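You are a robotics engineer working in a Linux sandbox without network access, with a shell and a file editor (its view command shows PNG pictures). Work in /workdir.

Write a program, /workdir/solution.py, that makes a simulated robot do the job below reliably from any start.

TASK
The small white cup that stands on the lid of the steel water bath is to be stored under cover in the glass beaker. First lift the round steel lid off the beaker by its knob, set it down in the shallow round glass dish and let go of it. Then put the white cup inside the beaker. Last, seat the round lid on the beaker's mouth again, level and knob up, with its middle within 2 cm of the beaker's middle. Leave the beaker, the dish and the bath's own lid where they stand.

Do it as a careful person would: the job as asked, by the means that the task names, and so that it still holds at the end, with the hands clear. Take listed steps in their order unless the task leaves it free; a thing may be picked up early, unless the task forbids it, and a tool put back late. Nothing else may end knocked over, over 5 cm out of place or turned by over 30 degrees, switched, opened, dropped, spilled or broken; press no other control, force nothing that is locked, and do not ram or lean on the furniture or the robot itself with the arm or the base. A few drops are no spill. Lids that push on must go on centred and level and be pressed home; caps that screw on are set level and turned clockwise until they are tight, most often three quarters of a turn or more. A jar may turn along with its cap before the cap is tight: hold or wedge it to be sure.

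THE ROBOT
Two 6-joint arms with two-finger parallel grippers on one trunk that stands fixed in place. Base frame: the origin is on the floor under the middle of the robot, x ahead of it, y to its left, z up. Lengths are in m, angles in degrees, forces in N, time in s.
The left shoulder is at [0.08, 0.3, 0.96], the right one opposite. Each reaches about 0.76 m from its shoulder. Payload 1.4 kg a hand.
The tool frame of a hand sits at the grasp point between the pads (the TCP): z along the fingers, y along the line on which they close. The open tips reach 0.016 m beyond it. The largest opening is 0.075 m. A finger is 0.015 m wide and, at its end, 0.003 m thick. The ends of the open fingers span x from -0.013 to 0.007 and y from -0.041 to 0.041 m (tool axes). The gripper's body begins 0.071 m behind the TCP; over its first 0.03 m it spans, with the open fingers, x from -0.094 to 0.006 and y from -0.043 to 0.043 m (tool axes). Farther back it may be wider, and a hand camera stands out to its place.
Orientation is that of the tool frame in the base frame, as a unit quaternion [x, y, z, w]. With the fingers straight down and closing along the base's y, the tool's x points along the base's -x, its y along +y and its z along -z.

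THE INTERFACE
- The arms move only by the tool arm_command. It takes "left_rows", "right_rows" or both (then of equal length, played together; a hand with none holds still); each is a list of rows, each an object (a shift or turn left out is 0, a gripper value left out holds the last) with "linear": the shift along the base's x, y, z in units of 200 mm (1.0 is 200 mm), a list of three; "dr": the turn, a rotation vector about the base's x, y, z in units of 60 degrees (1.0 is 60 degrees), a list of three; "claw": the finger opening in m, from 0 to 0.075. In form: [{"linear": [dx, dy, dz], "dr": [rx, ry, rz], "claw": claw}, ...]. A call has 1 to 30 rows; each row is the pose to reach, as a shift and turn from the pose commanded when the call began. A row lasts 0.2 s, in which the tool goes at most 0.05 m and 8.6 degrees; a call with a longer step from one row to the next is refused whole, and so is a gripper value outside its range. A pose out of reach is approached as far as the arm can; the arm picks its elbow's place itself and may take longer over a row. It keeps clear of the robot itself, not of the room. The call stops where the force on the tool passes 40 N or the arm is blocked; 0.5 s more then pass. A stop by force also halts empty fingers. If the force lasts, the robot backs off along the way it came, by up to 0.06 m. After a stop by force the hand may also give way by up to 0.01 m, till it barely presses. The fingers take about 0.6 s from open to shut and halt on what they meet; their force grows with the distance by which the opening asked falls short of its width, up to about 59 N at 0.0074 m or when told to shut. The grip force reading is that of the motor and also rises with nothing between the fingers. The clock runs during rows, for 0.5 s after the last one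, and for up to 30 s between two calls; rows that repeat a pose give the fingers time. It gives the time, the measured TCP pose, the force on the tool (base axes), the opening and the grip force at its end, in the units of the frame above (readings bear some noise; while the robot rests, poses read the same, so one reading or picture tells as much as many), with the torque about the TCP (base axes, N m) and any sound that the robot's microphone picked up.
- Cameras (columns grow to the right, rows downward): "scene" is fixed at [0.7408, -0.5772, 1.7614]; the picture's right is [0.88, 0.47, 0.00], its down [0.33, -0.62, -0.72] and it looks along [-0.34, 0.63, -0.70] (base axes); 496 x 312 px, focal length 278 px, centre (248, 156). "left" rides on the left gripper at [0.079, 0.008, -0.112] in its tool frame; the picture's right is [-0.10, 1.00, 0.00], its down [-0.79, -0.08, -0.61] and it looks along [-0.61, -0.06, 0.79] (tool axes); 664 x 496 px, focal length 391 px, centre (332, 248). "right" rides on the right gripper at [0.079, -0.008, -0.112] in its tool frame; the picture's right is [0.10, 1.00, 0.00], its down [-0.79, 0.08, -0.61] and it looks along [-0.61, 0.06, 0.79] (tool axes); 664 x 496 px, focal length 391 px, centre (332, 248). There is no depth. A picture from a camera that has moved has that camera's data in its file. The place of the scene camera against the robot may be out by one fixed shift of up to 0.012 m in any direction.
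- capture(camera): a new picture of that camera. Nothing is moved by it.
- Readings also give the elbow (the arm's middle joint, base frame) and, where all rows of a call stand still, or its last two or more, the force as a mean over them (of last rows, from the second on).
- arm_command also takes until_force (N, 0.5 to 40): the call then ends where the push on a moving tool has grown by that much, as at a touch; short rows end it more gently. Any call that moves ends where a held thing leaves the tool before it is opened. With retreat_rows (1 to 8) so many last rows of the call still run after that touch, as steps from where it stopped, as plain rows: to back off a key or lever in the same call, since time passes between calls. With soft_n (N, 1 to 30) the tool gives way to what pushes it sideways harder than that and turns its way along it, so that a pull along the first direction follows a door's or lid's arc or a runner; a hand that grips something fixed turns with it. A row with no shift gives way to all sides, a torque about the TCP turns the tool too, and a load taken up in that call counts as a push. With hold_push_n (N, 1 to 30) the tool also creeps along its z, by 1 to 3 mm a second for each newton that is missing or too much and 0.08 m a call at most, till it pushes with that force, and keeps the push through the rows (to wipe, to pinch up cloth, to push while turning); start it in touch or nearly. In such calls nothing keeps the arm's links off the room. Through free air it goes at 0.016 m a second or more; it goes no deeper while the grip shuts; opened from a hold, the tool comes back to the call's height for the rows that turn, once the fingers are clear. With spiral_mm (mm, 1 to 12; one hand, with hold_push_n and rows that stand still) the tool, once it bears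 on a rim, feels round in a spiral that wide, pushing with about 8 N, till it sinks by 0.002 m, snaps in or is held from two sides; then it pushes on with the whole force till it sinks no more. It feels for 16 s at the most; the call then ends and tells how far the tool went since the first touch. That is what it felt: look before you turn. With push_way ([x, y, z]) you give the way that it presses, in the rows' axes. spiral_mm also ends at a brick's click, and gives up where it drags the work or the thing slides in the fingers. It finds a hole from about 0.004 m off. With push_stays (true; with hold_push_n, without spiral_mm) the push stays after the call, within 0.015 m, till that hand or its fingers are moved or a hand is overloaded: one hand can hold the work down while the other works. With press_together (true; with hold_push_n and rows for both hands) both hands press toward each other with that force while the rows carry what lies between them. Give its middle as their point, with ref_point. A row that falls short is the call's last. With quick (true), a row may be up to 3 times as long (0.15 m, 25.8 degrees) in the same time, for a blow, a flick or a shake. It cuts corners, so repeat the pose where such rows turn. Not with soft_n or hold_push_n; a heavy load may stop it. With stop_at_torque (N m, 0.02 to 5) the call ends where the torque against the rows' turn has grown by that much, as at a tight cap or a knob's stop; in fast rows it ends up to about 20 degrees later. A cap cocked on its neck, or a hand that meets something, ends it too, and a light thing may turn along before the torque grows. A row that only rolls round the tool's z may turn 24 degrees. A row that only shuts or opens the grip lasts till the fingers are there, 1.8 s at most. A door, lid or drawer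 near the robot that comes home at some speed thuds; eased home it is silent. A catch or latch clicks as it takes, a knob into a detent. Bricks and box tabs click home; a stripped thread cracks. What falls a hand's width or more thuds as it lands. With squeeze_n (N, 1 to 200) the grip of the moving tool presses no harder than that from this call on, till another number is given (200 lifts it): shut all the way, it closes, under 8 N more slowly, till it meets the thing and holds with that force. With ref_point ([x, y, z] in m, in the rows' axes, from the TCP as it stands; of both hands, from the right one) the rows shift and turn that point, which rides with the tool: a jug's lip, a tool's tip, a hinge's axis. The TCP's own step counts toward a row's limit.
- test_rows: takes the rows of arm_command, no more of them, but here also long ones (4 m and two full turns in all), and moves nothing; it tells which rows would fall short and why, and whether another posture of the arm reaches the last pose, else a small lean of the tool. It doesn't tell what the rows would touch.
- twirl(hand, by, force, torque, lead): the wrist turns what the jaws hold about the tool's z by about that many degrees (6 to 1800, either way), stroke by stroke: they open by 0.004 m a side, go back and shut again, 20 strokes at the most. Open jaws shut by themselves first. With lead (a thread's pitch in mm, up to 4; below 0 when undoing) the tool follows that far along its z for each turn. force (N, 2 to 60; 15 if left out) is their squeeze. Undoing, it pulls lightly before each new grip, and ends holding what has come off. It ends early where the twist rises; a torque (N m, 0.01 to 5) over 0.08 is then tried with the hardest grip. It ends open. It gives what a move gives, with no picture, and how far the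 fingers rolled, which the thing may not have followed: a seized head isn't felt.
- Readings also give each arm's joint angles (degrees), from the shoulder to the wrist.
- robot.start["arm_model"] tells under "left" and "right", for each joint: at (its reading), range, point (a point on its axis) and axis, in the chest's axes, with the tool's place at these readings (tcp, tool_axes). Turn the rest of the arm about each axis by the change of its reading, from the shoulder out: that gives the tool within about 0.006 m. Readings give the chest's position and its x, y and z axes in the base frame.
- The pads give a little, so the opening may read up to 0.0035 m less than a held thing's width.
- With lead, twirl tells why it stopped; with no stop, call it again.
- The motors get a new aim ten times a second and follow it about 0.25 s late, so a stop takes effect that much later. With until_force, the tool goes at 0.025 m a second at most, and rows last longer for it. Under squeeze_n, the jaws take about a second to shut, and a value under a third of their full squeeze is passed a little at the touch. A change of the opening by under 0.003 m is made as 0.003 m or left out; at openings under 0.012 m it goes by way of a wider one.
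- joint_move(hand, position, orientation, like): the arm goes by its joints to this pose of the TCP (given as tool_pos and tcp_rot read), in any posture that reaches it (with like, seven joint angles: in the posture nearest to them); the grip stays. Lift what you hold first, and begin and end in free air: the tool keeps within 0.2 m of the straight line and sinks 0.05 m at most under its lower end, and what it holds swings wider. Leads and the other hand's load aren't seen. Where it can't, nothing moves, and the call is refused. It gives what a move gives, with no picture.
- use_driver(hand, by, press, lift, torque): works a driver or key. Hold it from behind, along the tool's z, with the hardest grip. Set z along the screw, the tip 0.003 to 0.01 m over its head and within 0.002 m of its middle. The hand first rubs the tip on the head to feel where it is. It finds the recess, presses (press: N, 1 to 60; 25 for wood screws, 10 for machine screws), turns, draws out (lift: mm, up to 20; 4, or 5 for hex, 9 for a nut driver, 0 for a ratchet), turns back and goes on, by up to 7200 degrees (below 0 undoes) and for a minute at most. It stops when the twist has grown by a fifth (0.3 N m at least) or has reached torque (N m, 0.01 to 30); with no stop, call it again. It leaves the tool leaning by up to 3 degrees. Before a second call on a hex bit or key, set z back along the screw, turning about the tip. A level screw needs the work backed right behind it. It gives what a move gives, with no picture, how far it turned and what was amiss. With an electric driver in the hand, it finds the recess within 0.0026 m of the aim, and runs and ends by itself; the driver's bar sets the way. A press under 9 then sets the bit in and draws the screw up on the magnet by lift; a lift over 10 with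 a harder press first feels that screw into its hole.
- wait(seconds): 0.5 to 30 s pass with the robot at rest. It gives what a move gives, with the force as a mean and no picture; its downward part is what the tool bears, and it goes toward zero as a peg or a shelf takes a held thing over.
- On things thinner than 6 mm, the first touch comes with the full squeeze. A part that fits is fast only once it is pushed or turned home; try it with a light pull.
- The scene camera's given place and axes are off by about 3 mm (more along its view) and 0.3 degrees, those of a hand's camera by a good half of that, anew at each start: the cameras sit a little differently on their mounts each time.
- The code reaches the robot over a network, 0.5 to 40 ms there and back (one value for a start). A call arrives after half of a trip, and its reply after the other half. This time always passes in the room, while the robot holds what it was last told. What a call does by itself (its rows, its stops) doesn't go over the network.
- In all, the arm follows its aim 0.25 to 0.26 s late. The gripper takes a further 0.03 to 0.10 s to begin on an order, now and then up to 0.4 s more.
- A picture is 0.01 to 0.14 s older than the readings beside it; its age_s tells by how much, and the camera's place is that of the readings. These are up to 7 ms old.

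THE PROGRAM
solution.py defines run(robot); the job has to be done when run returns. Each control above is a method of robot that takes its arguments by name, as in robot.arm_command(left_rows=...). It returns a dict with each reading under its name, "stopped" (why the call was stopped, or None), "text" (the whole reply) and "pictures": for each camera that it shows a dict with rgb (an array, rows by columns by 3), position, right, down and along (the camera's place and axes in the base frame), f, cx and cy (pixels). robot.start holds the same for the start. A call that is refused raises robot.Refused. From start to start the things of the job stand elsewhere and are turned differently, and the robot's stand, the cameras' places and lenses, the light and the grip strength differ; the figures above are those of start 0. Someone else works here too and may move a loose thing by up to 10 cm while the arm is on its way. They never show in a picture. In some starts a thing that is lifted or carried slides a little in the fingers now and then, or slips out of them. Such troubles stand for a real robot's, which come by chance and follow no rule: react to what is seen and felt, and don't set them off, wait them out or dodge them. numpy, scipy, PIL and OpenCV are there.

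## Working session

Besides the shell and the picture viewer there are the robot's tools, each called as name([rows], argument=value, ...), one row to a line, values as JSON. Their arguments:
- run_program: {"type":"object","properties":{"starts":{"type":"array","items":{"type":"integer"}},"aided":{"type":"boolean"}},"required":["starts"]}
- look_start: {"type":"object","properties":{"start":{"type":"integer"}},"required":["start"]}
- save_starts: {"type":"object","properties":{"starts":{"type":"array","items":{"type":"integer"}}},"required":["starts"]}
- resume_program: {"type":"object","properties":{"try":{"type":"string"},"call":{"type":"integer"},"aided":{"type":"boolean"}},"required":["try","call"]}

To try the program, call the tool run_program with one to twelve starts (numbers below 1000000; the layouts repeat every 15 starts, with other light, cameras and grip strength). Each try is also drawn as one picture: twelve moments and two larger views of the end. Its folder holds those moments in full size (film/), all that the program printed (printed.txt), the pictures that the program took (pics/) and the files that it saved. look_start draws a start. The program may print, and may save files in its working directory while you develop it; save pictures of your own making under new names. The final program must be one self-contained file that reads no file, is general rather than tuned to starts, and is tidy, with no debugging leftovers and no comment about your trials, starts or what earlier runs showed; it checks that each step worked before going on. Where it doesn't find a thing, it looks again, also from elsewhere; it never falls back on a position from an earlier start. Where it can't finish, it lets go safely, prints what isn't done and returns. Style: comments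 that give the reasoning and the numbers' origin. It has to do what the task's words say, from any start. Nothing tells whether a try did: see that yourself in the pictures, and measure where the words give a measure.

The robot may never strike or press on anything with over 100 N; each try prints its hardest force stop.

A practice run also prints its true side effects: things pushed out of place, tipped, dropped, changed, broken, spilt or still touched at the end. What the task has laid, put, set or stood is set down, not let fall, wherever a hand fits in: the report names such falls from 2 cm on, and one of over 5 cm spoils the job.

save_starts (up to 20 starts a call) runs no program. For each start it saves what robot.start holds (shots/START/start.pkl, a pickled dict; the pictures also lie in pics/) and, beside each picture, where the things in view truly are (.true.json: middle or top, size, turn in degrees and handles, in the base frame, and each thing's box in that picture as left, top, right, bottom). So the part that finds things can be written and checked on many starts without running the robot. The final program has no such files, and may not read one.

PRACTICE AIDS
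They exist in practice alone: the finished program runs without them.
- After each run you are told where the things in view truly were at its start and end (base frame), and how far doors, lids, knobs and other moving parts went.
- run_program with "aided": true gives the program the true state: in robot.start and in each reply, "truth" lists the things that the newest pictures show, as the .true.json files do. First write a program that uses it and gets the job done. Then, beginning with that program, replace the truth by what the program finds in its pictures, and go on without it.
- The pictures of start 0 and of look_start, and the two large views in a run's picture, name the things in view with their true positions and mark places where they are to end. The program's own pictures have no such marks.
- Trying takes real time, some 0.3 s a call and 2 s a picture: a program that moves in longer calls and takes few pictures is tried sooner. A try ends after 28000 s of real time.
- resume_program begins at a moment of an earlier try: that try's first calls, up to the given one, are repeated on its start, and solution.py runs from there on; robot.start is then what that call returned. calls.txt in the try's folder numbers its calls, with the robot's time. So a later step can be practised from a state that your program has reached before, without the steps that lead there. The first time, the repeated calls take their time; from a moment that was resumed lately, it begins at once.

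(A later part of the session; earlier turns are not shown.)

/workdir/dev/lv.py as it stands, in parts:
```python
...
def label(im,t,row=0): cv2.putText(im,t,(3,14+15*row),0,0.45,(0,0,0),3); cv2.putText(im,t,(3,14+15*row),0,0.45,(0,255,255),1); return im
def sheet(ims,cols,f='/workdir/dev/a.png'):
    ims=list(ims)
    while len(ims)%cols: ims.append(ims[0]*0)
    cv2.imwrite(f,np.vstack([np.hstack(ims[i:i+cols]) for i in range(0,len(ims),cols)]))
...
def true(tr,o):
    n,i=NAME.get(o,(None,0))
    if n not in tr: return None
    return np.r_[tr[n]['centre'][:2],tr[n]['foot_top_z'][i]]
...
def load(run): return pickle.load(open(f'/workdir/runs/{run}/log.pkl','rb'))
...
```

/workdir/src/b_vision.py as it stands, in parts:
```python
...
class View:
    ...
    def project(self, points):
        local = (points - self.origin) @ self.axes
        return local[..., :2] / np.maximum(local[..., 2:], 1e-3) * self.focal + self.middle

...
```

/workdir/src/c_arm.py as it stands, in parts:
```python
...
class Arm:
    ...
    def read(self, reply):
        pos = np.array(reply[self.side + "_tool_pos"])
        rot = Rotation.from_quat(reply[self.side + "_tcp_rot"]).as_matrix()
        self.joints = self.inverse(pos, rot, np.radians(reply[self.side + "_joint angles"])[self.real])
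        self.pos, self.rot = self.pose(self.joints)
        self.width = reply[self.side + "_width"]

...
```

View /workdir/runs/008_start1/film.png

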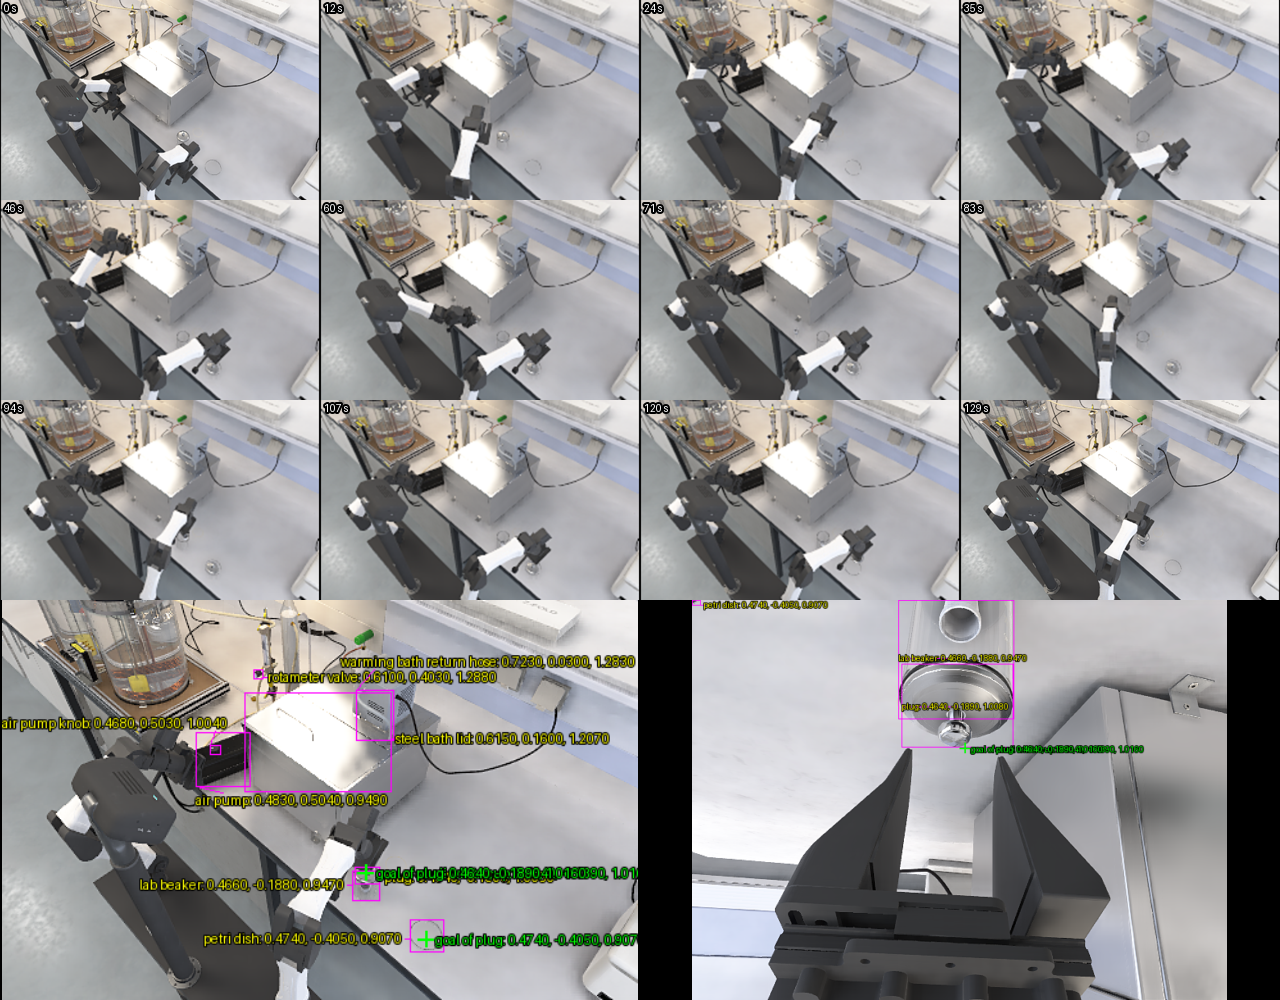

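```bash
cd /workdir && cat runs/008_start1/printed.txt; python dev/lv.py 008_start1 -m -p -f
```

```text
2s #1 r to [285.0,-298.5,1030.0] err [0.1,0.2,-1.8] p3 w74.9 run
4s #2 l to [285.0,299.3,1030.0] err [-1.8,0.0,-1.8] p3 w74.9 run
5s #4 r to [285.1,-298.3,1055.0] err [-0.1,0.4,0.5] p9 w74.9 bench_shots
7s #5 r to [295.7,-410.0,1110.0] err [0.3,-1.4,-0.5] p22 w74.9 bench_shots
8s #7 r to [320.1,-300.1,1110.0] err [-0.9,2.4,-0.5] p22 w74.9 bench_shots
10s #9 r to [285.3,-170.1,1110.0] err [0.9,-1.0,1.1] p22 w74.9 bench_shots
10s #10 calib right [-3.38, -0.38, -2.37] [1.1366, 3.0608, -2.8099]
10s #10 edge 0.364
10s #10 search COVERED 0.38 err [2.7,1.9,-0.9]
10s #10 search DISH 0.56 err [3.1,-2.7,-2.5]
14s #12 l to [270.0,300.0,1150.0] err [1.1,0.3,3.5] p45 w74.9 run
16s #14 l to [330.0,320.0,1320.0] err [1.2,-0.2,-1.3] p65 w74.9 prepare
18s #16 l to [330.0,240.0,1320.0] err [-0.1,-0.3,-0.1] p65 w74.9 prepare
18s #17 calib left [1.5, 0.25, 1.94] [-0.4561, 0.7055, -1.1193]
18s #17 search CUP 0.32 err [-3.9,2.1,3.4]
18s #17 search CUP 0.33 err [-5.8,-1.7,3.2]
20s #18 right claw 0.05 -> 0.05 0.0
22s #19 r to [431.2,-191.9,1063.6] err [-2.8,-3.2,-1.6] p32 w50.0 take_lid
22s #20 track COVERED 0.48 err [2.1,-0.5,-0.1] chg [-0.6,-2.4,0.9]
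24s #21 r to [460.3,-190.3,1024.5] err [1.8,2.0,3.0] p32 w50.0 approach
25s #22 r to [460.3,-190.3,1024.5] err [0.6,0.5,-1.3] p32 w50.0 approach
26s #23 r to [460.3,-190.3,1024.5] err [0.2,-0.0,-1.0] p32 w50.0 approach
26s #24 track COVERED 0.48 err [0.8,-0.3,1.1] chg [-1.3,0.2,1.2]
28s #25 right claw 0.0 -> 0.0194 22.0
30s #26 r to [460.5,-190.3,1048.4] err [-0.7,0.7,-3.4] p32 w19.4 run
32s #27 r to [472.6,-407.6,1047.3] err [-0.8,-2.3,0.5] p32 w19.4 put_lid
33s #28 r to [472.6,-407.6,963.9] err [0.7,-1.2,-1.8] p32 w19.4 put_lid
33s #29 fit_held LID 0.33 err [3.4,-1.3,-0.7] tilt [ 0.1 -0.2] slid [3.7,-0.4,-3.5]
33s #29 track DISH 0.31 err [2.1,-0.7,-0.8] chg [-1.0,2.0,1.6]
33s #29 search DISH 0.31 err [2.1,-0.7,-0.9]
35s #30 r to [468.0,-405.2,951.9] err [0.6,1.7,1.2] p32 w19.4 put_lid
36s #31 r to [468.0,-405.2,951.9] err [-0.7,0.3,0.6] p32 w19.4 put_lid
38s #32 r to [468.0,-405.2,932.9] err [-0.1,-0.0,1.7] p32 w19.4 run
38s #33 right claw 0.04 -> 0.0403 0.1
40s #34 r to [438.2,-401.0,974.5] err [1.7,0.9,-1.9] p32 w40.3 run
40s #35 track LID 0.36 err [2.6,-2.7,-0.1] chg [-0.6,-1.0,1.7]
40s #35 search LID 0.36 err [2.8,-2.7,-0.4]
42s #36 r to [439.9,-400.1,1055.0] err [-0.0,-0.1,1.9] p32 w40.3 run
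43s #37 left claw 0.04 -> 0.04 0.0
45s #38 l to [477.2,333.2,1269.7] err [1.2,0.5,-5.1] p66 w40.0 fetch_cup
45s #39 track CUP 0.39 err [-7.4,3.0,2.7] chg [-1.6,4.8,-0.6]
45s #39 search CUP 0.39 err [-7.6,3.1,2.7]
46s #40 l to [555.7,338.0,1254.1] err [-0.7,0.2,4.6] p66 w40.0 fetch_cup
46s #41 track CUP 0.40 err [-4.2,1.0,2.4] chg [3.2,-2.1,-0.3]
48s #42 l to [573.9,335.9,1208.8] err [-0.4,0.1,-1.7] p66 w40.0 fetch_cup
49s #43 l to [573.9,335.9,1208.8] err [-0.3,-0.4,0.3] p66 w40.0 fetch_cup
51s #44 l to [608.9,335.9,1208.8] err [0.0,1.5,-0.2] p66 w40.0 fetch_cup
52s #45 l to [608.9,335.9,1208.8] err [0.1,0.7,0.5] p66 w40.0 fetch_cup
53s #47 left claw 0.0 -> 0.0292 7.5
55s #48 l to [608.6,336.8,1222.2] err [0.4,-0.2,-0.2] p67 w29.2 run
56s #49 l to [438.2,336.8,1227.0] err [-0.2,0.3,4.5] p66 w29.2 run
60s #51 l to [408.8,-17.2,1040.0] err [-3.0,1.8,-6.2] p66 w29.2 run
61s #52 l to [408.8,-17.2,935.0] err [2.6,-3.5,3.2] p66 w29.2 run
63s #53 l to [408.8,-17.2,918.0] err [-0.1,-1.8,2.1] p66 w29.2 run
64s #54 left claw 0.05 -> 0.0504 0.0
66s #55 l to [380.7,-8.6,1020.1] err [-0.4,2.5,-2.7] p66 w50.4 run
69s #56 l to [270.0,300.0,1150.0] err [-0.8,-1.5,1.7] p45 w50.4 run
70s #57 right claw 0.019 -> 0.0202 0.1
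71s #58 r to [440.5,-401.0,1072.0] err [-0.8,-0.2,0.4] p32 w20.2 stow_cup
75s #59 r to [376.5,-14.9,1072.2] err [-0.5,-0.1,-0.8] p27 w20.2 stow_cup
76s #60 r to [378.9,-14.5,980.4] err [3.0,0.1,-0.9] p19 w20.2 stow_cup
76s #61 track CUP 0.42 err [-9.8,-0.5,7.5] chg [-4.8,-1.5,7.5]
78s #62 r to [403.6,-10.8,953.8] err [-1.2,-0.3,1.7] p19 w20.2 approach
79s #63 r to [403.6,-10.8,953.8] err [-0.3,-0.5,0.4] p19 w20.2 approach
79s #64 track CUP 0.36 err [-6.6,0.4,7.4] chg [3.2,0.8,-0.1]
79s #64 search CUP 0.36 err [-6.7,0.3,7.5]
80s #65 r to [406.7,-10.0,953.9] err [-1.3,-0.9,-1.9] p19 w20.2 approach
81s #66 r to [406.7,-10.0,953.9] err [-0.3,1.4,0.4] p19 w20.2 approach
81s #67 track CUP 0.35 err [-7.9,1.6,7.5] chg [-1.2,1.3,-0.0]
81s #67 search CUP 0.35 err [-7.4,1.7,7.1]
83s #68 r to [406.0,-8.6,937.4] err [0.6,1.3,-1.4] p19 w20.2 run
85s #70 right claw 0.0 -> 0.0047 8.6
87s #71 r to [406.7,-7.2,956.0] err [-0.8,-0.8,-0.3] p19 w4.7 run
87s #72 fit_held CUP 0.31 err [-5.3,4.0,1.4] tilt [ 6.9 -3.8] slid [-3.0,2.4,-6.4]
88s #73 r to [401.5,-9.1,1050.1] err [2.1,1.2,-6.1] p26 w4.7 stow_cup
90s #74 r to [464.0,-177.5,1050.3] err [-0.6,-1.6,8.8] p21 w4.7 stow_cup
91s #75 r to [464.6,-177.4,1044.4] err [-0.0,2.1,-1.9] p20 w4.7 stow_cup
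91s #76 fit_held CUP 0.23 err [-2.3,1.6,-1.5] tilt [ 5.2 -3.2] slid [2.0,-0.4,-1.6]
91s #76 track BEAKER 0.72 err [-0.7,0.2,-0.2] chg [-2.4,-0.7,0.7]
93s #77 r to [465.1,-187.2,1016.8] err [0.4,-0.3,1.8] p19 w5.0 stow_cup
94s #78 r to [465.1,-187.2,1016.8] err [-0.3,-1.1,-1.5] p19 w5.0 stow_cup
95s #79 r to [465.1,-187.2,1016.8] err [1.4,1.4,-0.1] p19 w5.0 stow_cup
98s #80 r to [465.1,-187.2,966.8] err [-1.4,-1.4,-0.7] p19 w5.0 run
98s #82 right claw 0.012 -> 0.0119 0.0
100s #83 r to [463.7,-188.7,996.1] err [-0.8,-0.8,-0.4] p19 w11.9 run
102s #84 r to [462.9,-189.5,1040.0] err [-0.3,-0.7,1.0] p19 w11.9 run
103s #85 r to [383.3,-201.0,1041.0] err [2.3,1.8,-0.8] p19 w11.9 run
104s #87 right claw 0.05 -> 0.05 0.0
105s #88 r to [385.6,-199.1,1063.7] err [-1.2,-1.5,1.0] p19 w50.0 take_lid
107s #89 r to [440.0,-402.2,1062.5] err [-2.7,2.7,-2.5] p32 w50.0 take_lid
108s #90 r to [440.0,-402.2,973.4] err [3.1,-2.4,1.3] p32 w50.0 take_lid
108s #91 track LID 0.36 err [1.4,-2.6,0.7] chg [-1.2,0.1,0.9]
108s #91 search LID 0.36 err [4.4,-3.2,-1.9]
111s #92 r to [471.6,-406.5,931.6] err [-2.6,1.5,0.3] p32 w50.0 approach
112s #93 r to [471.6,-406.5,931.6] err [0.8,-0.3,0.3] p32 w50.0 approach
112s #94 track LID 0.31 err [2.5,-0.8,-0.3] chg [-1.9,2.4,1.6]
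112s #94 search LID 0.31 err [2.6,-0.8,-0.3]
113s #95 r to [469.7,-404.1,933.2] err [1.0,-0.2,-1.4] p32 w50.0 approach
114s #96 r to [469.7,-404.1,933.2] err [0.8,-0.2,0.0] p32 w50.0 approach
114s #97 track LID 0.29 err [2.7,-0.5,-0.2] chg [0.1,0.3,0.1]
114s #97 search LID 0.29 err [1.6,-0.5,0.6]
117s #98 right claw 0.0 -> 0.0194 21.9
118s #99 r to [470.6,-404.3,958.2] err [-0.2,-0.1,-5.9] p32 w19.4 run
120s #100 r to [470.2,-404.4,1048.6] err [0.3,-0.3,6.9] p32 w19.4 put_lid
122s #101 r to [460.4,-188.6,1048.4] err [-2.9,0.5,-2.4] p32 w19.4 put_lid
122s #102 fit_held LID 0.42 err [1.4,1.2,0.7] tilt [ 0.8 -0.6] slid [3.3,0.3,-0.7]
122s #102 track BEAKER 0.81 err [-0.2,0.2,0.1] chg [1.5,0.0,0.3]
123s #103 r to [458.5,-188.9,1032.3] err [3.3,-0.2,-0.4] p32 w19.4 put_lid
124s #104 r to [458.5,-188.9,1032.3] err [1.1,-0.7,1.0] p32 w19.4 put_lid
125s #105 r to [458.5,-188.9,1032.3] err [-0.6,0.4,0.2] p32 w19.4 put_lid
126s #106 r to [458.5,-188.9,1024.3] err [-0.7,-0.6,1.9] p32 w19.4 run
127s #107 right claw 0.04 -> 0.0403 0.2
129s #108 r to [428.0,-193.0,1066.3] err [2.7,0.5,-2.1] p32 w40.3 run
129s #109 track COVERED 0.50 err [1.2,1.3,0.2] chg [-0.6,0.1,0.1]
```

View /workdir/dev/a.png

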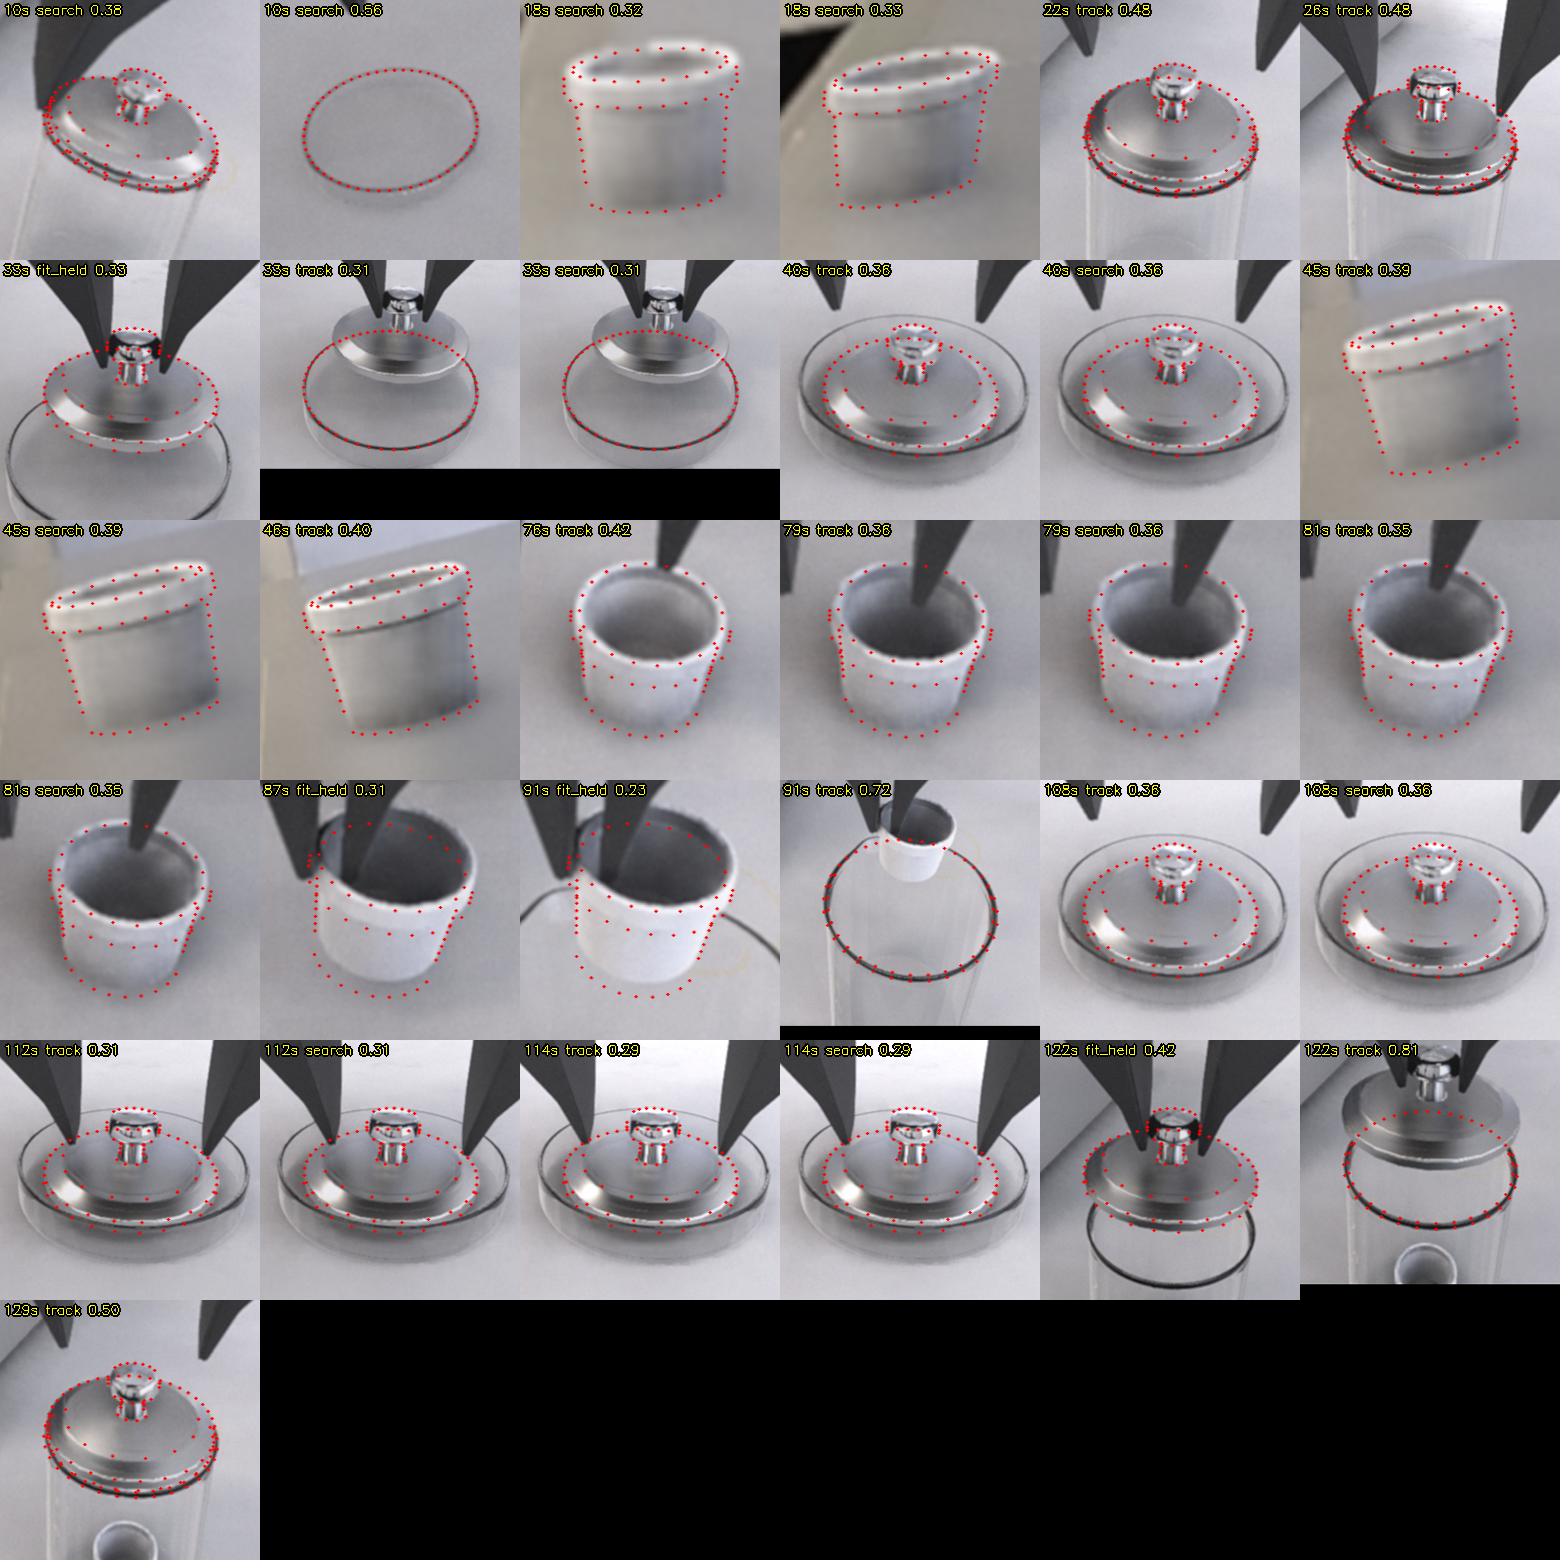

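run_program(starts=[0,7,8,12,13], aided=true)

```text
start 0: the program ran to its end; ended at 10 s after 10 calls; force stops 0; side effects: none; picture: runs/009_start0/film.png
truly, at the start (base frame, m): plug middle [0.593, -0.172, 1.008], turned -115.0 degrees; petri dish middle [0.447, -0.264, 0.907], turned 127.0 degrees; small white cup middle [0.619, 0.335, 1.198], turned -90.0 degrees; lab beaker middle [0.594, -0.17, 0.947], turned -115.0 degrees; air pump middle [0.483, 0.504, 0.949], turned -15.0 degrees; outer rig lead middle [0.384, 0.697, 0.781]
truly, at the end (base frame, m): plug middle [0.593, -0.172, 1.008], turned -115.0 degrees; petri dish middle [0.447, -0.264, 0.907], turned 127.0 degrees; small white cup middle [0.619, 0.335, 1.198], turned -90.0 degrees; lab beaker middle [0.594, -0.17, 0.947], turned -115.0 degrees; air pump knob middle [0.468, 0.503, 1.004], turned to 0.0 degrees (shut 0.0, open 270.0); air pump middle [0.483, 0.504, 0.949], turned -15.0 degrees; steel bath lid middle [0.615, 0.16, 1.207], turned -90.0 degrees; rotameter valve middle [0.61, 0.403, 1.288], turned to 0.0 degrees (shut 0.0, open 270.0)
truly, parts that move: rotameter valve turns from 0 (shut) to 270 (open) degrees: 0 at the start, 0 to 0 on the way, 0 at the end; air pump knob turns from 0 (shut) to 270 (open) degrees: 0 at the start, 0 to 0 on the way, 0 at the end
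the lid is not found

start 7: the program ran to its end; ended at 19 s after 17 calls; force stops 0; side effects: none; picture: runs/009_start7/film.png
truly, at the start (base frame, m): plug middle [0.513, -0.386, 1.008], turned 111.0 degrees; petri dish middle [0.467, -0.498, 0.907], turned -93.0 degrees; small white cup middle [0.619, 0.235, 1.198], turned -90.0 degrees; lab beaker middle [0.514, -0.388, 0.947], turned 111.0 degrees; air pump middle [0.483, 0.404, 0.949], turned -15.0 degrees; outer rig lead middle [0.384, 0.597, 0.781]; inner rig lead middle [0.387, 0.622, 0.779]
truly, at the end (base frame, m): plug middle [0.513, -0.386, 1.008], turned 111.0 degrees; petri dish middle [0.467, -0.498, 0.907], turned -93.0 degrees; small white cup middle [0.619, 0.235, 1.198], turned -90.0 degrees; lab beaker middle [0.514, -0.388, 0.947], turned 111.0 degrees; rotameter valve middle [0.61, 0.303, 1.288], turned to 0.0 degrees (shut 0.0, open 270.0); steel bath lid middle [0.615, 0.06, 1.207], turned -90.0 degrees; upper boss thumb screw middle [0.702, 0.388, 1.369], turned to -0.0 degrees (shut 0.0, open 180.0); centre boss thumb screw middle [0.702, 0.388, 1.226], turned to -0.0 degrees (shut 0.0, open 180.0); air pump middle [0.483, 0.404, 0.949], turned -15.0 degrees; upper boss wing screw middle [0.723, 0.385, 1.401], turned to 0.0 degrees (shut 0.0, open 180.0); lower boss wing screw middle [0.723, 0.385, 1.151], turned to 0.0 degrees (shut 0.0, open 180.0); centre boss wing screw middle [0.744, 0.403, 1.263], turned to 0.0 degrees (shut 0.0, open 180.0)
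truly, parts that move: rotameter valve turns from 0 (shut) to 270 (open) degrees: 0 at the start, 0 to 0 on the way, 0 at the end; air pump knob turns from 0 (shut) to 270 (open) degrees: 0 at the start, 0 to 0 on the way, 0 at the end; lower boss thumb screw turns from 0 (shut) to 180 (open) degrees: -0 at the start, -0 to -0 on the way, -0 at the end; centre boss thumb screw turns from 0 (shut) to 180 (open) degrees: -0 at the start, -0 to -0 on the way, -0 at the end; lower boss wing screw turns from 0 (shut) to 180 (open) degrees: 0 at the start, 0 to 0 on the way, 0 at the end; upper boss thumb screw turns from 0 (shut) to 180 (open) degrees: -0 at the start, -0 to -0 on the way, -0 at the end; upper boss wing screw turns from 0 (shut) to 180 (open) degrees: 0 at the start, 0 to 0 on the way, 0 at the end; centre boss wing screw turns from 0 (shut) to 180 (open) degrees: 0 at the start, 0 to 0 on the way, 0 at the end
the cup is not found

start 8: the program ran to its end; ended at 47 s after 41 calls; force stops 0; side effects: none; picture: runs/009_start8/film.png
truly, at the start (base frame, m): plug middle [0.519, -0.132, 1.008], turned -120.0 degrees; petri dish middle [0.579, -0.313, 0.907], turned -53.0 degrees; small white cup middle [0.619, 0.335, 1.198], turned -90.0 degrees; lab beaker middle [0.52, -0.13, 0.947], turned -120.0 degrees; air pump middle [0.483, 0.504, 0.949], turned -15.0 degrees; air pump knob middle [0.468, 0.503, 1.004], turned to 0.0 degrees (shut 0.0, open 270.0)
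truly, at the end (base frame, m): plug middle [0.582, -0.313, 0.917], turned -131.0 degrees; petri dish middle [0.579, -0.313, 0.907], turned -53.0 degrees; small white cup middle [0.665, 0.296, 1.198], turned -112.0 degrees; lab beaker middle [0.52, -0.131, 0.947], turned -120.0 degrees; rotameter valve middle [0.61, 0.403, 1.288], turned to 0.0 degrees (shut 0.0, open 270.0); steel bath lid middle [0.615, 0.16, 1.207], turned -90.0 degrees; centre boss thumb screw middle [0.702, 0.488, 1.226], turned to -0.0 degrees (shut 0.0, open 180.0); upper boss thumb screw middle [0.702, 0.488, 1.369], turned to -0.0 degrees (shut 0.0, open 180.0); lower boss wing screw middle [0.723, 0.485, 1.151], turned to 0.0 degrees (shut 0.0, open 180.0); lower boss thumb screw middle [0.702, 0.488, 1.114], turned to -0.0 degrees (shut 0.0, open 180.0); centre boss wing screw middle [0.744, 0.503, 1.263], turned to 0.0 degrees (shut 0.0, open 180.0); upper boss wing screw middle [0.723, 0.485, 1.401], turned to 0.0 degrees (shut 0.0, open 180.0); beige supply hose middle [0.75, 0.487, 1.125]; air pump knob middle [0.468, 0.503, 1.004], turned to 0.0 degrees (shut 0.0, open 270.0); warming bath switch middle [0.802, 0.154, 1.231], turned to 10.0 degrees (shut -10.0, open 10.0); warming bath temperature knob middle [0.846, 0.156, 1.232], turned to 98.0 degrees (shut 0.0, open 270.0)
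truly, parts that move: air pump knob turns from 0 (shut) to 270 (open) degrees: 0 at the start, 0 to 0 on the way, 0 at the end; rotameter valve turns from 0 (shut) to 270 (open) degrees: 0 at the start, 0 to 0 on the way, 0 at the end; upper boss thumb screw turns from 0 (shut) to 180 (open) degrees: -0 at the start, -0 to -0 on the way, -0 at the end; centre boss thumb screw turns from 0 (shut) to 180 (open) degrees: -0 at the start, -0 to -0 on the way, -0 at the end; upper boss wing screw turns from 0 (shut) to 180 (open) degrees: 0 at the start, 0 to 0 on the way, 0 at the end; warming bath switch turns from -10 (shut) to 10 (open) degrees: 10 at the start, 10 to 10 on the way, 10 at the end; lower boss wing screw turns from 0 (shut) to 180 (open) degrees: 0 at the start, 0 to 0 on the way, 0 at the end; lower boss thumb screw turns from 0 (shut) to 180 (open) degrees: -0 at the start, -0 to -0 on the way, -0 at the end
the cup is not where it was

start 12: the program ran to its end; ended at 80 s after 68 calls; force stops 0; side effects: none; picture: runs/009_start12/film.png
truly, at the start (base frame, m): plug middle [0.525, -0.3, 1.008], turned 124.0 degrees; petri dish middle [0.429, -0.439, 0.907], turned 119.0 degrees; lab beaker middle [0.526, -0.301, 0.947], turned 124.0 degrees; air pump knob middle [0.418, 0.453, 1.004], turned to 0.0 degrees (shut 0.0, open 270.0); air pump middle [0.433, 0.454, 0.949], turned -15.0 degrees; steel bath lid middle [0.565, 0.11, 1.207], turned -90.0 degrees; beige supply hose middle [0.7, 0.437, 1.125]; outer rig lead middle [0.334, 0.647, 0.781]; beige pump hose middle [0.611, 0.587, 0.913]
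truly, at the end (base frame, m): plug middle [0.43, -0.439, 0.917], turned 114.0 degrees; petri dish middle [0.429, -0.439, 0.907], turned 119.0 degrees; small white cup middle [0.372, -0.021, 0.911], turned -110.0 degrees; lab beaker middle [0.526, -0.302, 0.947], turned 124.0 degrees; air pump middle [0.433, 0.454, 0.949], turned -15.0 degrees; rotameter valve middle [0.56, 0.353, 1.288], turned to 0.0 degrees (shut 0.0, open 270.0); steel bath lid middle [0.565, 0.11, 1.207], turned -90.0 degrees; lower boss thumb screw middle [0.652, 0.438, 1.114], turned to -0.0 degrees (shut 0.0, open 180.0); centre boss thumb screw middle [0.652, 0.438, 1.226], turned to -0.0 degrees (shut 0.0, open 180.0); lower boss wing screw middle [0.673, 0.435, 1.151], turned to 0.0 degrees (shut 0.0, open 180.0)
truly, parts that move: air pump knob turns from 0 (shut) to 270 (open) degrees: 0 at the start, 0 to 0 on the way, 0 at the end; rotameter valve turns from 0 (shut) to 270 (open) degrees: 0 at the start, 0 to 0 on the way, 0 at the end; centre boss thumb screw turns from 0 (shut) to 180 (open) degrees: -0 at the start, -0 to -0 on the way, -0 at the end; centre boss wing screw turns from 0 (shut) to 180 (open) degrees: 0 at the start, 0 to 0 on the way, 0 at the end; lower boss wing screw turns from 0 (shut) to 180 (open) degrees: 0 at the start, 0 to 0 on the way, 0 at the end; upper boss thumb screw turns from 0 (shut) to 180 (open) degrees: -0 at the start, -0 to -0 on the way, -0 at the end; upper boss wing screw turns from 0 (shut) to 180 (open) degrees: 0 at the start, 0 to 0 on the way, 0 at the end; warming bath switch turns from -10 (shut) to 10 (open) degrees: 10 at the start, 10 to 10 on the way, 10 at the end
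the cup is not where it was

start 13: the program ran to its end; ended at 17 s after 17 calls; force stops 0; side effects: none; picture: runs/009_start13/film.png
truly, at the start (base frame, m): plug middle [0.461, -0.084, 1.008], turned 43.0 degrees; petri dish middle [0.493, -0.346, 0.907], turned 80.0 degrees; small white cup middle [0.569, 0.435, 1.198], turned -90.0 degrees; lab beaker middle [0.46, -0.085, 0.947], turned 43.0 degrees; steel bath lid middle [0.565, 0.26, 1.207], turned -90.0 degrees; air pump middle [0.433, 0.604, 0.949], turned -15.0 degrees; rotameter valve middle [0.56, 0.503, 1.288], turned to 0.0 degrees (shut 0.0, open 270.0)
truly, at the end (base frame, m): plug middle [0.461, -0.084, 1.008], turned 43.0 degrees; petri dish middle [0.493, -0.346, 0.907], turned 80.0 degrees; small white cup middle [0.569, 0.435, 1.198], turned -90.0 degrees; lab beaker middle [0.46, -0.085, 0.947], turned 43.0 degrees; steel bath lid middle [0.565, 0.26, 1.207], turned -90.0 degrees; rotameter valve middle [0.56, 0.503, 1.288], turned to 0.0 degrees (shut 0.0, open 270.0); warming bath return hose middle [0.673, 0.13, 1.283]; warming bath switch middle [0.752, 0.254, 1.231], turned to 10.0 degrees (shut -10.0, open 10.0)
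truly, parts that move: rotameter valve turns from 0 (shut) to 270 (open) degrees: 0 at the start, 0 to 0 on the way, 0 at the end; warming bath switch turns from -10 (shut) to 10 (open) degrees: 10 at the start, 10 to 10 on the way, 10 at the end; upper boss thumb screw turns from 0 (shut) to 180 (open) degrees: -0 at the start, -0 to -0 on the way, -0 at the end; centre boss thumb screw turns from 0 (shut) to 180 (open) degrees: -0 at the start, -0 to -0 on the way, -0 at the end; upper boss wing screw turns from 0 (shut) to 180 (open) degrees: 0 at the start, 0 to 0 on the way, 0 at the end
the cup is not found
```

```bash
cd /workdir && for s in 0 7 13; do echo == $s; python dev/lv.py 009_start$s; done; echo == 8; python dev/lv.py 009_start8 18 -f -m | tail -12; cp dev/b.png dev/c.png;  echo == 12; python dev/lv.py 009_start12 | grep -v "LID\|DISH\|COVER"
```

```text
== 0
10s #10 calib right [-0.19, 1.38, 2.06] [-4.4015, 0.3671, 3.5208]
10s #10 edge 0.364
10s #10 search COVERED 0.16 err [-229.9,-81.3,-0.7]
10s #10 search COVERED 0.13 err [-208.2,-101.7,-4.9]
10s #10 search COVERED 0.12 err [-214.1,-121.4,-4.0]
10s #10 TROUBLE the lid is not found seek<prepare<run
== 7
11s #10 calib right [1.06, -0.38, -1.06] [0.3044, -1.2534, -0.8907]
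11s #10 edge 0.366
11s #10 search COVERED 0.08 err [-75.1,241.9,-1.0]
11s #10 search COVERED 0.19 err [-6.2,-0.9,1.0]
11s #10 search COVERED 0.25 err [-4.9,-1.4,1.1]
11s #10 search DISH 0.62 err [0.3,-3.5,-3.4]
19s #17 calib left [4.62, 0.12, -1.25] [1.8221, -1.5943, 0.2395]
19s #17 search CUP 0.29 err [-18.5,7.0,2.7]
19s #17 search CUP 0.26 err [89.3,-393.3,-1.5]
19s #17 TROUBLE the cup is not found seek<prepare<run
== 13
8s #10 calib right [1.31, 2.56, -5.06] [2.5123, 0.8707, -2.5365]
8s #10 edge 0.314
8s #10 search COVERED 0.28 err [6.0,0.5,-1.5]
8s #10 search COVERED 0.33 err [3.1,-2.8,-0.7]
8s #10 search COVERED 0.13 err [-50.7,-271.6,-2.3]
8s #10 search DISH 0.58 err [4.7,-3.4,-3.1]
17s #17 calib left [-0.38, 0.94, 1.94] [-0.3956, 0.7154, 1.8805]
17s #17 search CUP 0.29 err [-13.1,-4.8,2.3]
17s #17 search CUP 0.15 err [-3.6,-667.8,-1.5]
17s #17 TROUBLE the cup is not found seek<prepare<run
== 8
39s #33 right claw 0.04 -> 0.0399 0.0
41s #34 r to [549.1,-312.8,974.4] err [-0.0,0.4,-1.9] p33 w39.9 run
41s #35 track LID 0.42 err [2.8,-0.7,0.3] chg [3.5,-1.7,1.2]
42s #36 r to [549.0,-312.3,1055.0] err [0.3,1.5,1.4] p33 w39.9 run
43s #37 left claw 0.04 -> 0.0399 0.1
45s #38 l to [470.6,332.6,1270.0] err [0.3,-1.7,2.8] p67 w39.9 fetch_cup
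45s #39 track CUP 0.39 err [-9.2,2.7,2.3] chg [3.3,5.1,-1.4]
45s #39 search CUP 0.39 err [-9.3,2.8,2.3]
47s #40 l to [553.9,337.7,1253.6] err [0.4,-1.6,-4.8] p67 w39.9 fetch_cup
47s #41 track CUP 0.05 err [-52.0,35.8,7.5] chg [3.2,-5.0,5.2]
47s #41 search CUP 0.15 err [-60.4,175.8,-3.1]
47s #41 TROUBLE the cup is not where it was spot<approach<fetch_cup
== 12
9s #10 calib right [0.12, -1.62, 4.0] [2.6376, -1.4397, 1.7697]
9s #10 edge 0.314
17s #17 calib left [-1.25, -0.56, 1.44] [1.3981, 1.0389, -0.5077]
17s #17 search CUP 0.43 err [-4.9,3.0,1.1]
17s #17 search CUP 0.45 err [-6.0,-0.9,2.0]
19s #18 right claw 0.05 -> 0.0502 0.0
26s #24 right claw 0.0 -> 0.0198 22.2
36s #31 right claw 0.04 -> 0.0399 0.2
40s #35 left claw 0.04 -> 0.0399 0.1
41s #37 track CUP 0.45 err [-6.1,0.9,1.4] chg [-0.1,1.8,-0.6]
43s #39 track CUP 0.46 err [-4.2,2.8,0.9] chg [1.9,1.9,-0.5]
52s #47 left claw 0.0 -> 0.029 5.6
62s #54 left claw 0.05 -> 0.0502 0.0
68s #57 right claw 0.019 -> 0.0198 0.0
74s #61 track CUP 0.36 err [-12.3,-1.1,8.5] chg [-4.3,-2.1,8.5]
74s #61 search CUP 0.36 err [-12.2,-1.1,8.4]
77s #64 track CUP 0.31 err [-5.9,-0.0,-1.7] chg [6.3,1.0,-10.1]
77s #64 search CUP 0.31 err [-5.2,-0.1,-2.3]
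80s #68 track CUP 0.24 err [-6.2,0.1,-1.6] chg [-1.0,0.2,0.6]
80s #68 search CUP 0.24 err [-6.2,0.2,-1.7]
80s #68 TROUBLE the cup is not where it was spot<approach<stow_cup
```

View /workdir/dev/c.png

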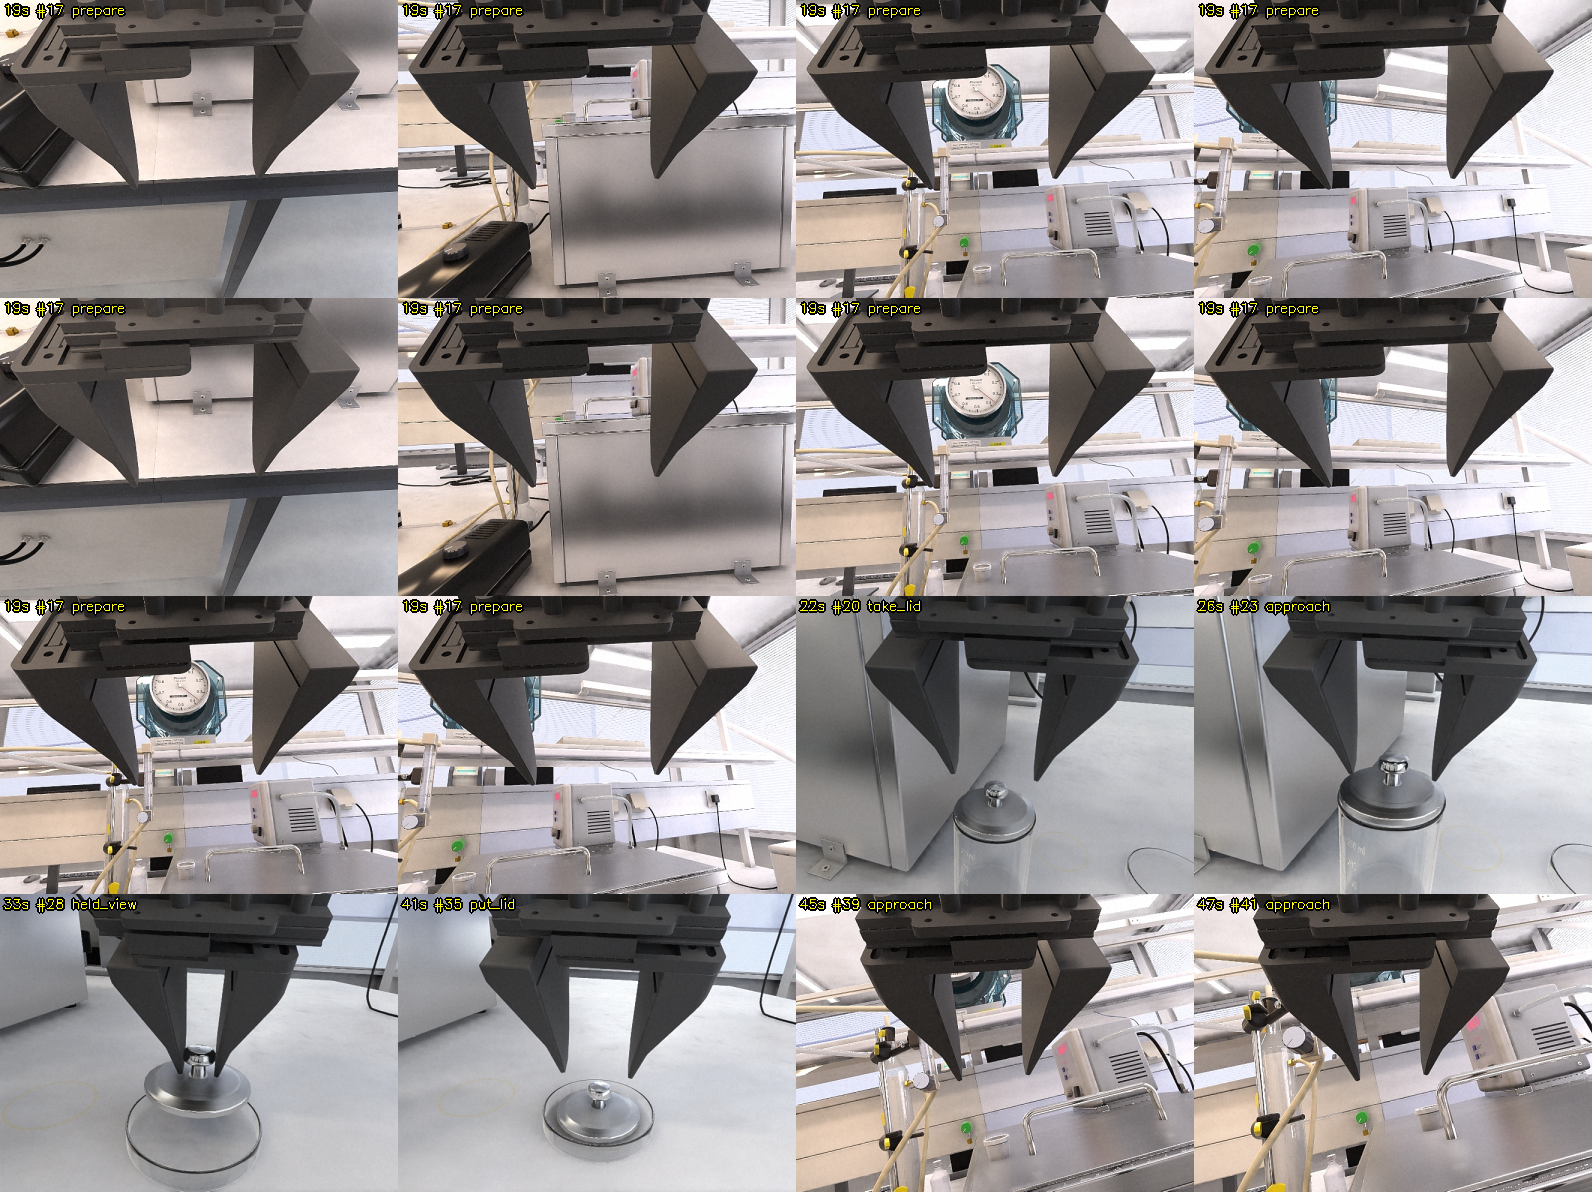

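```bash
cd /workdir && cat > dev/cupv.py <<'E'
import sys,glob; sys.argv=sys.argv[:1]
exec(open('/workdir/dev/lv.py').read().split("if __name__")[0])
def cupviews(runs):
    out=[]
    for run in runs:
        L=load(run); seen=set()
        for e in L:
            if e[0] in('search','track','fit_held') and e[2]=='CUP' and e[1] not in seen:
                seen.add(e[1]); v=L[e[1]]; t=true(v[3],'CUP')
                if t is not None: out.append(dict(run=run,args=v[2],true=t,kind=e[0],res=e[4],clock=v[5],tilt=v[3]['small white cup']['tilt']))
    return out
def crop(args,place,S=320,half=0.024):
    v=View(*args); c=v.project(place+[0,0,0.0105]); h=half*v.focal/np.linalg.norm(place-v.origin)
    k=S/2/h; M=np.array([[-k,0,S/2+c[0]*k],[0,-k,S/2+c[1]*k]])
    return cv2.warpAffine(np.ascontiguousarray(args[0]['rgb'][...,::-1]),M,(S,S),flags=cv2.INTER_CUBIC)
E
python - <<'E'
exec(open('/workdir/dev/cupv.py').read())
V=cupviews(['008_start1','009_start7','009_start8','009_start12','009_start13'])
print(len(V)); I=[0,3,4,5,7,8,9,13,14,15,18,19,20,21,22]
sheet([label(crop(V[i]['args'],V[i]['true']),f"{V[i]['run']} {V[i]['clock']:.0f} t{V[i]['tilt']}") for i in I],5)
E
```

```text
24
```

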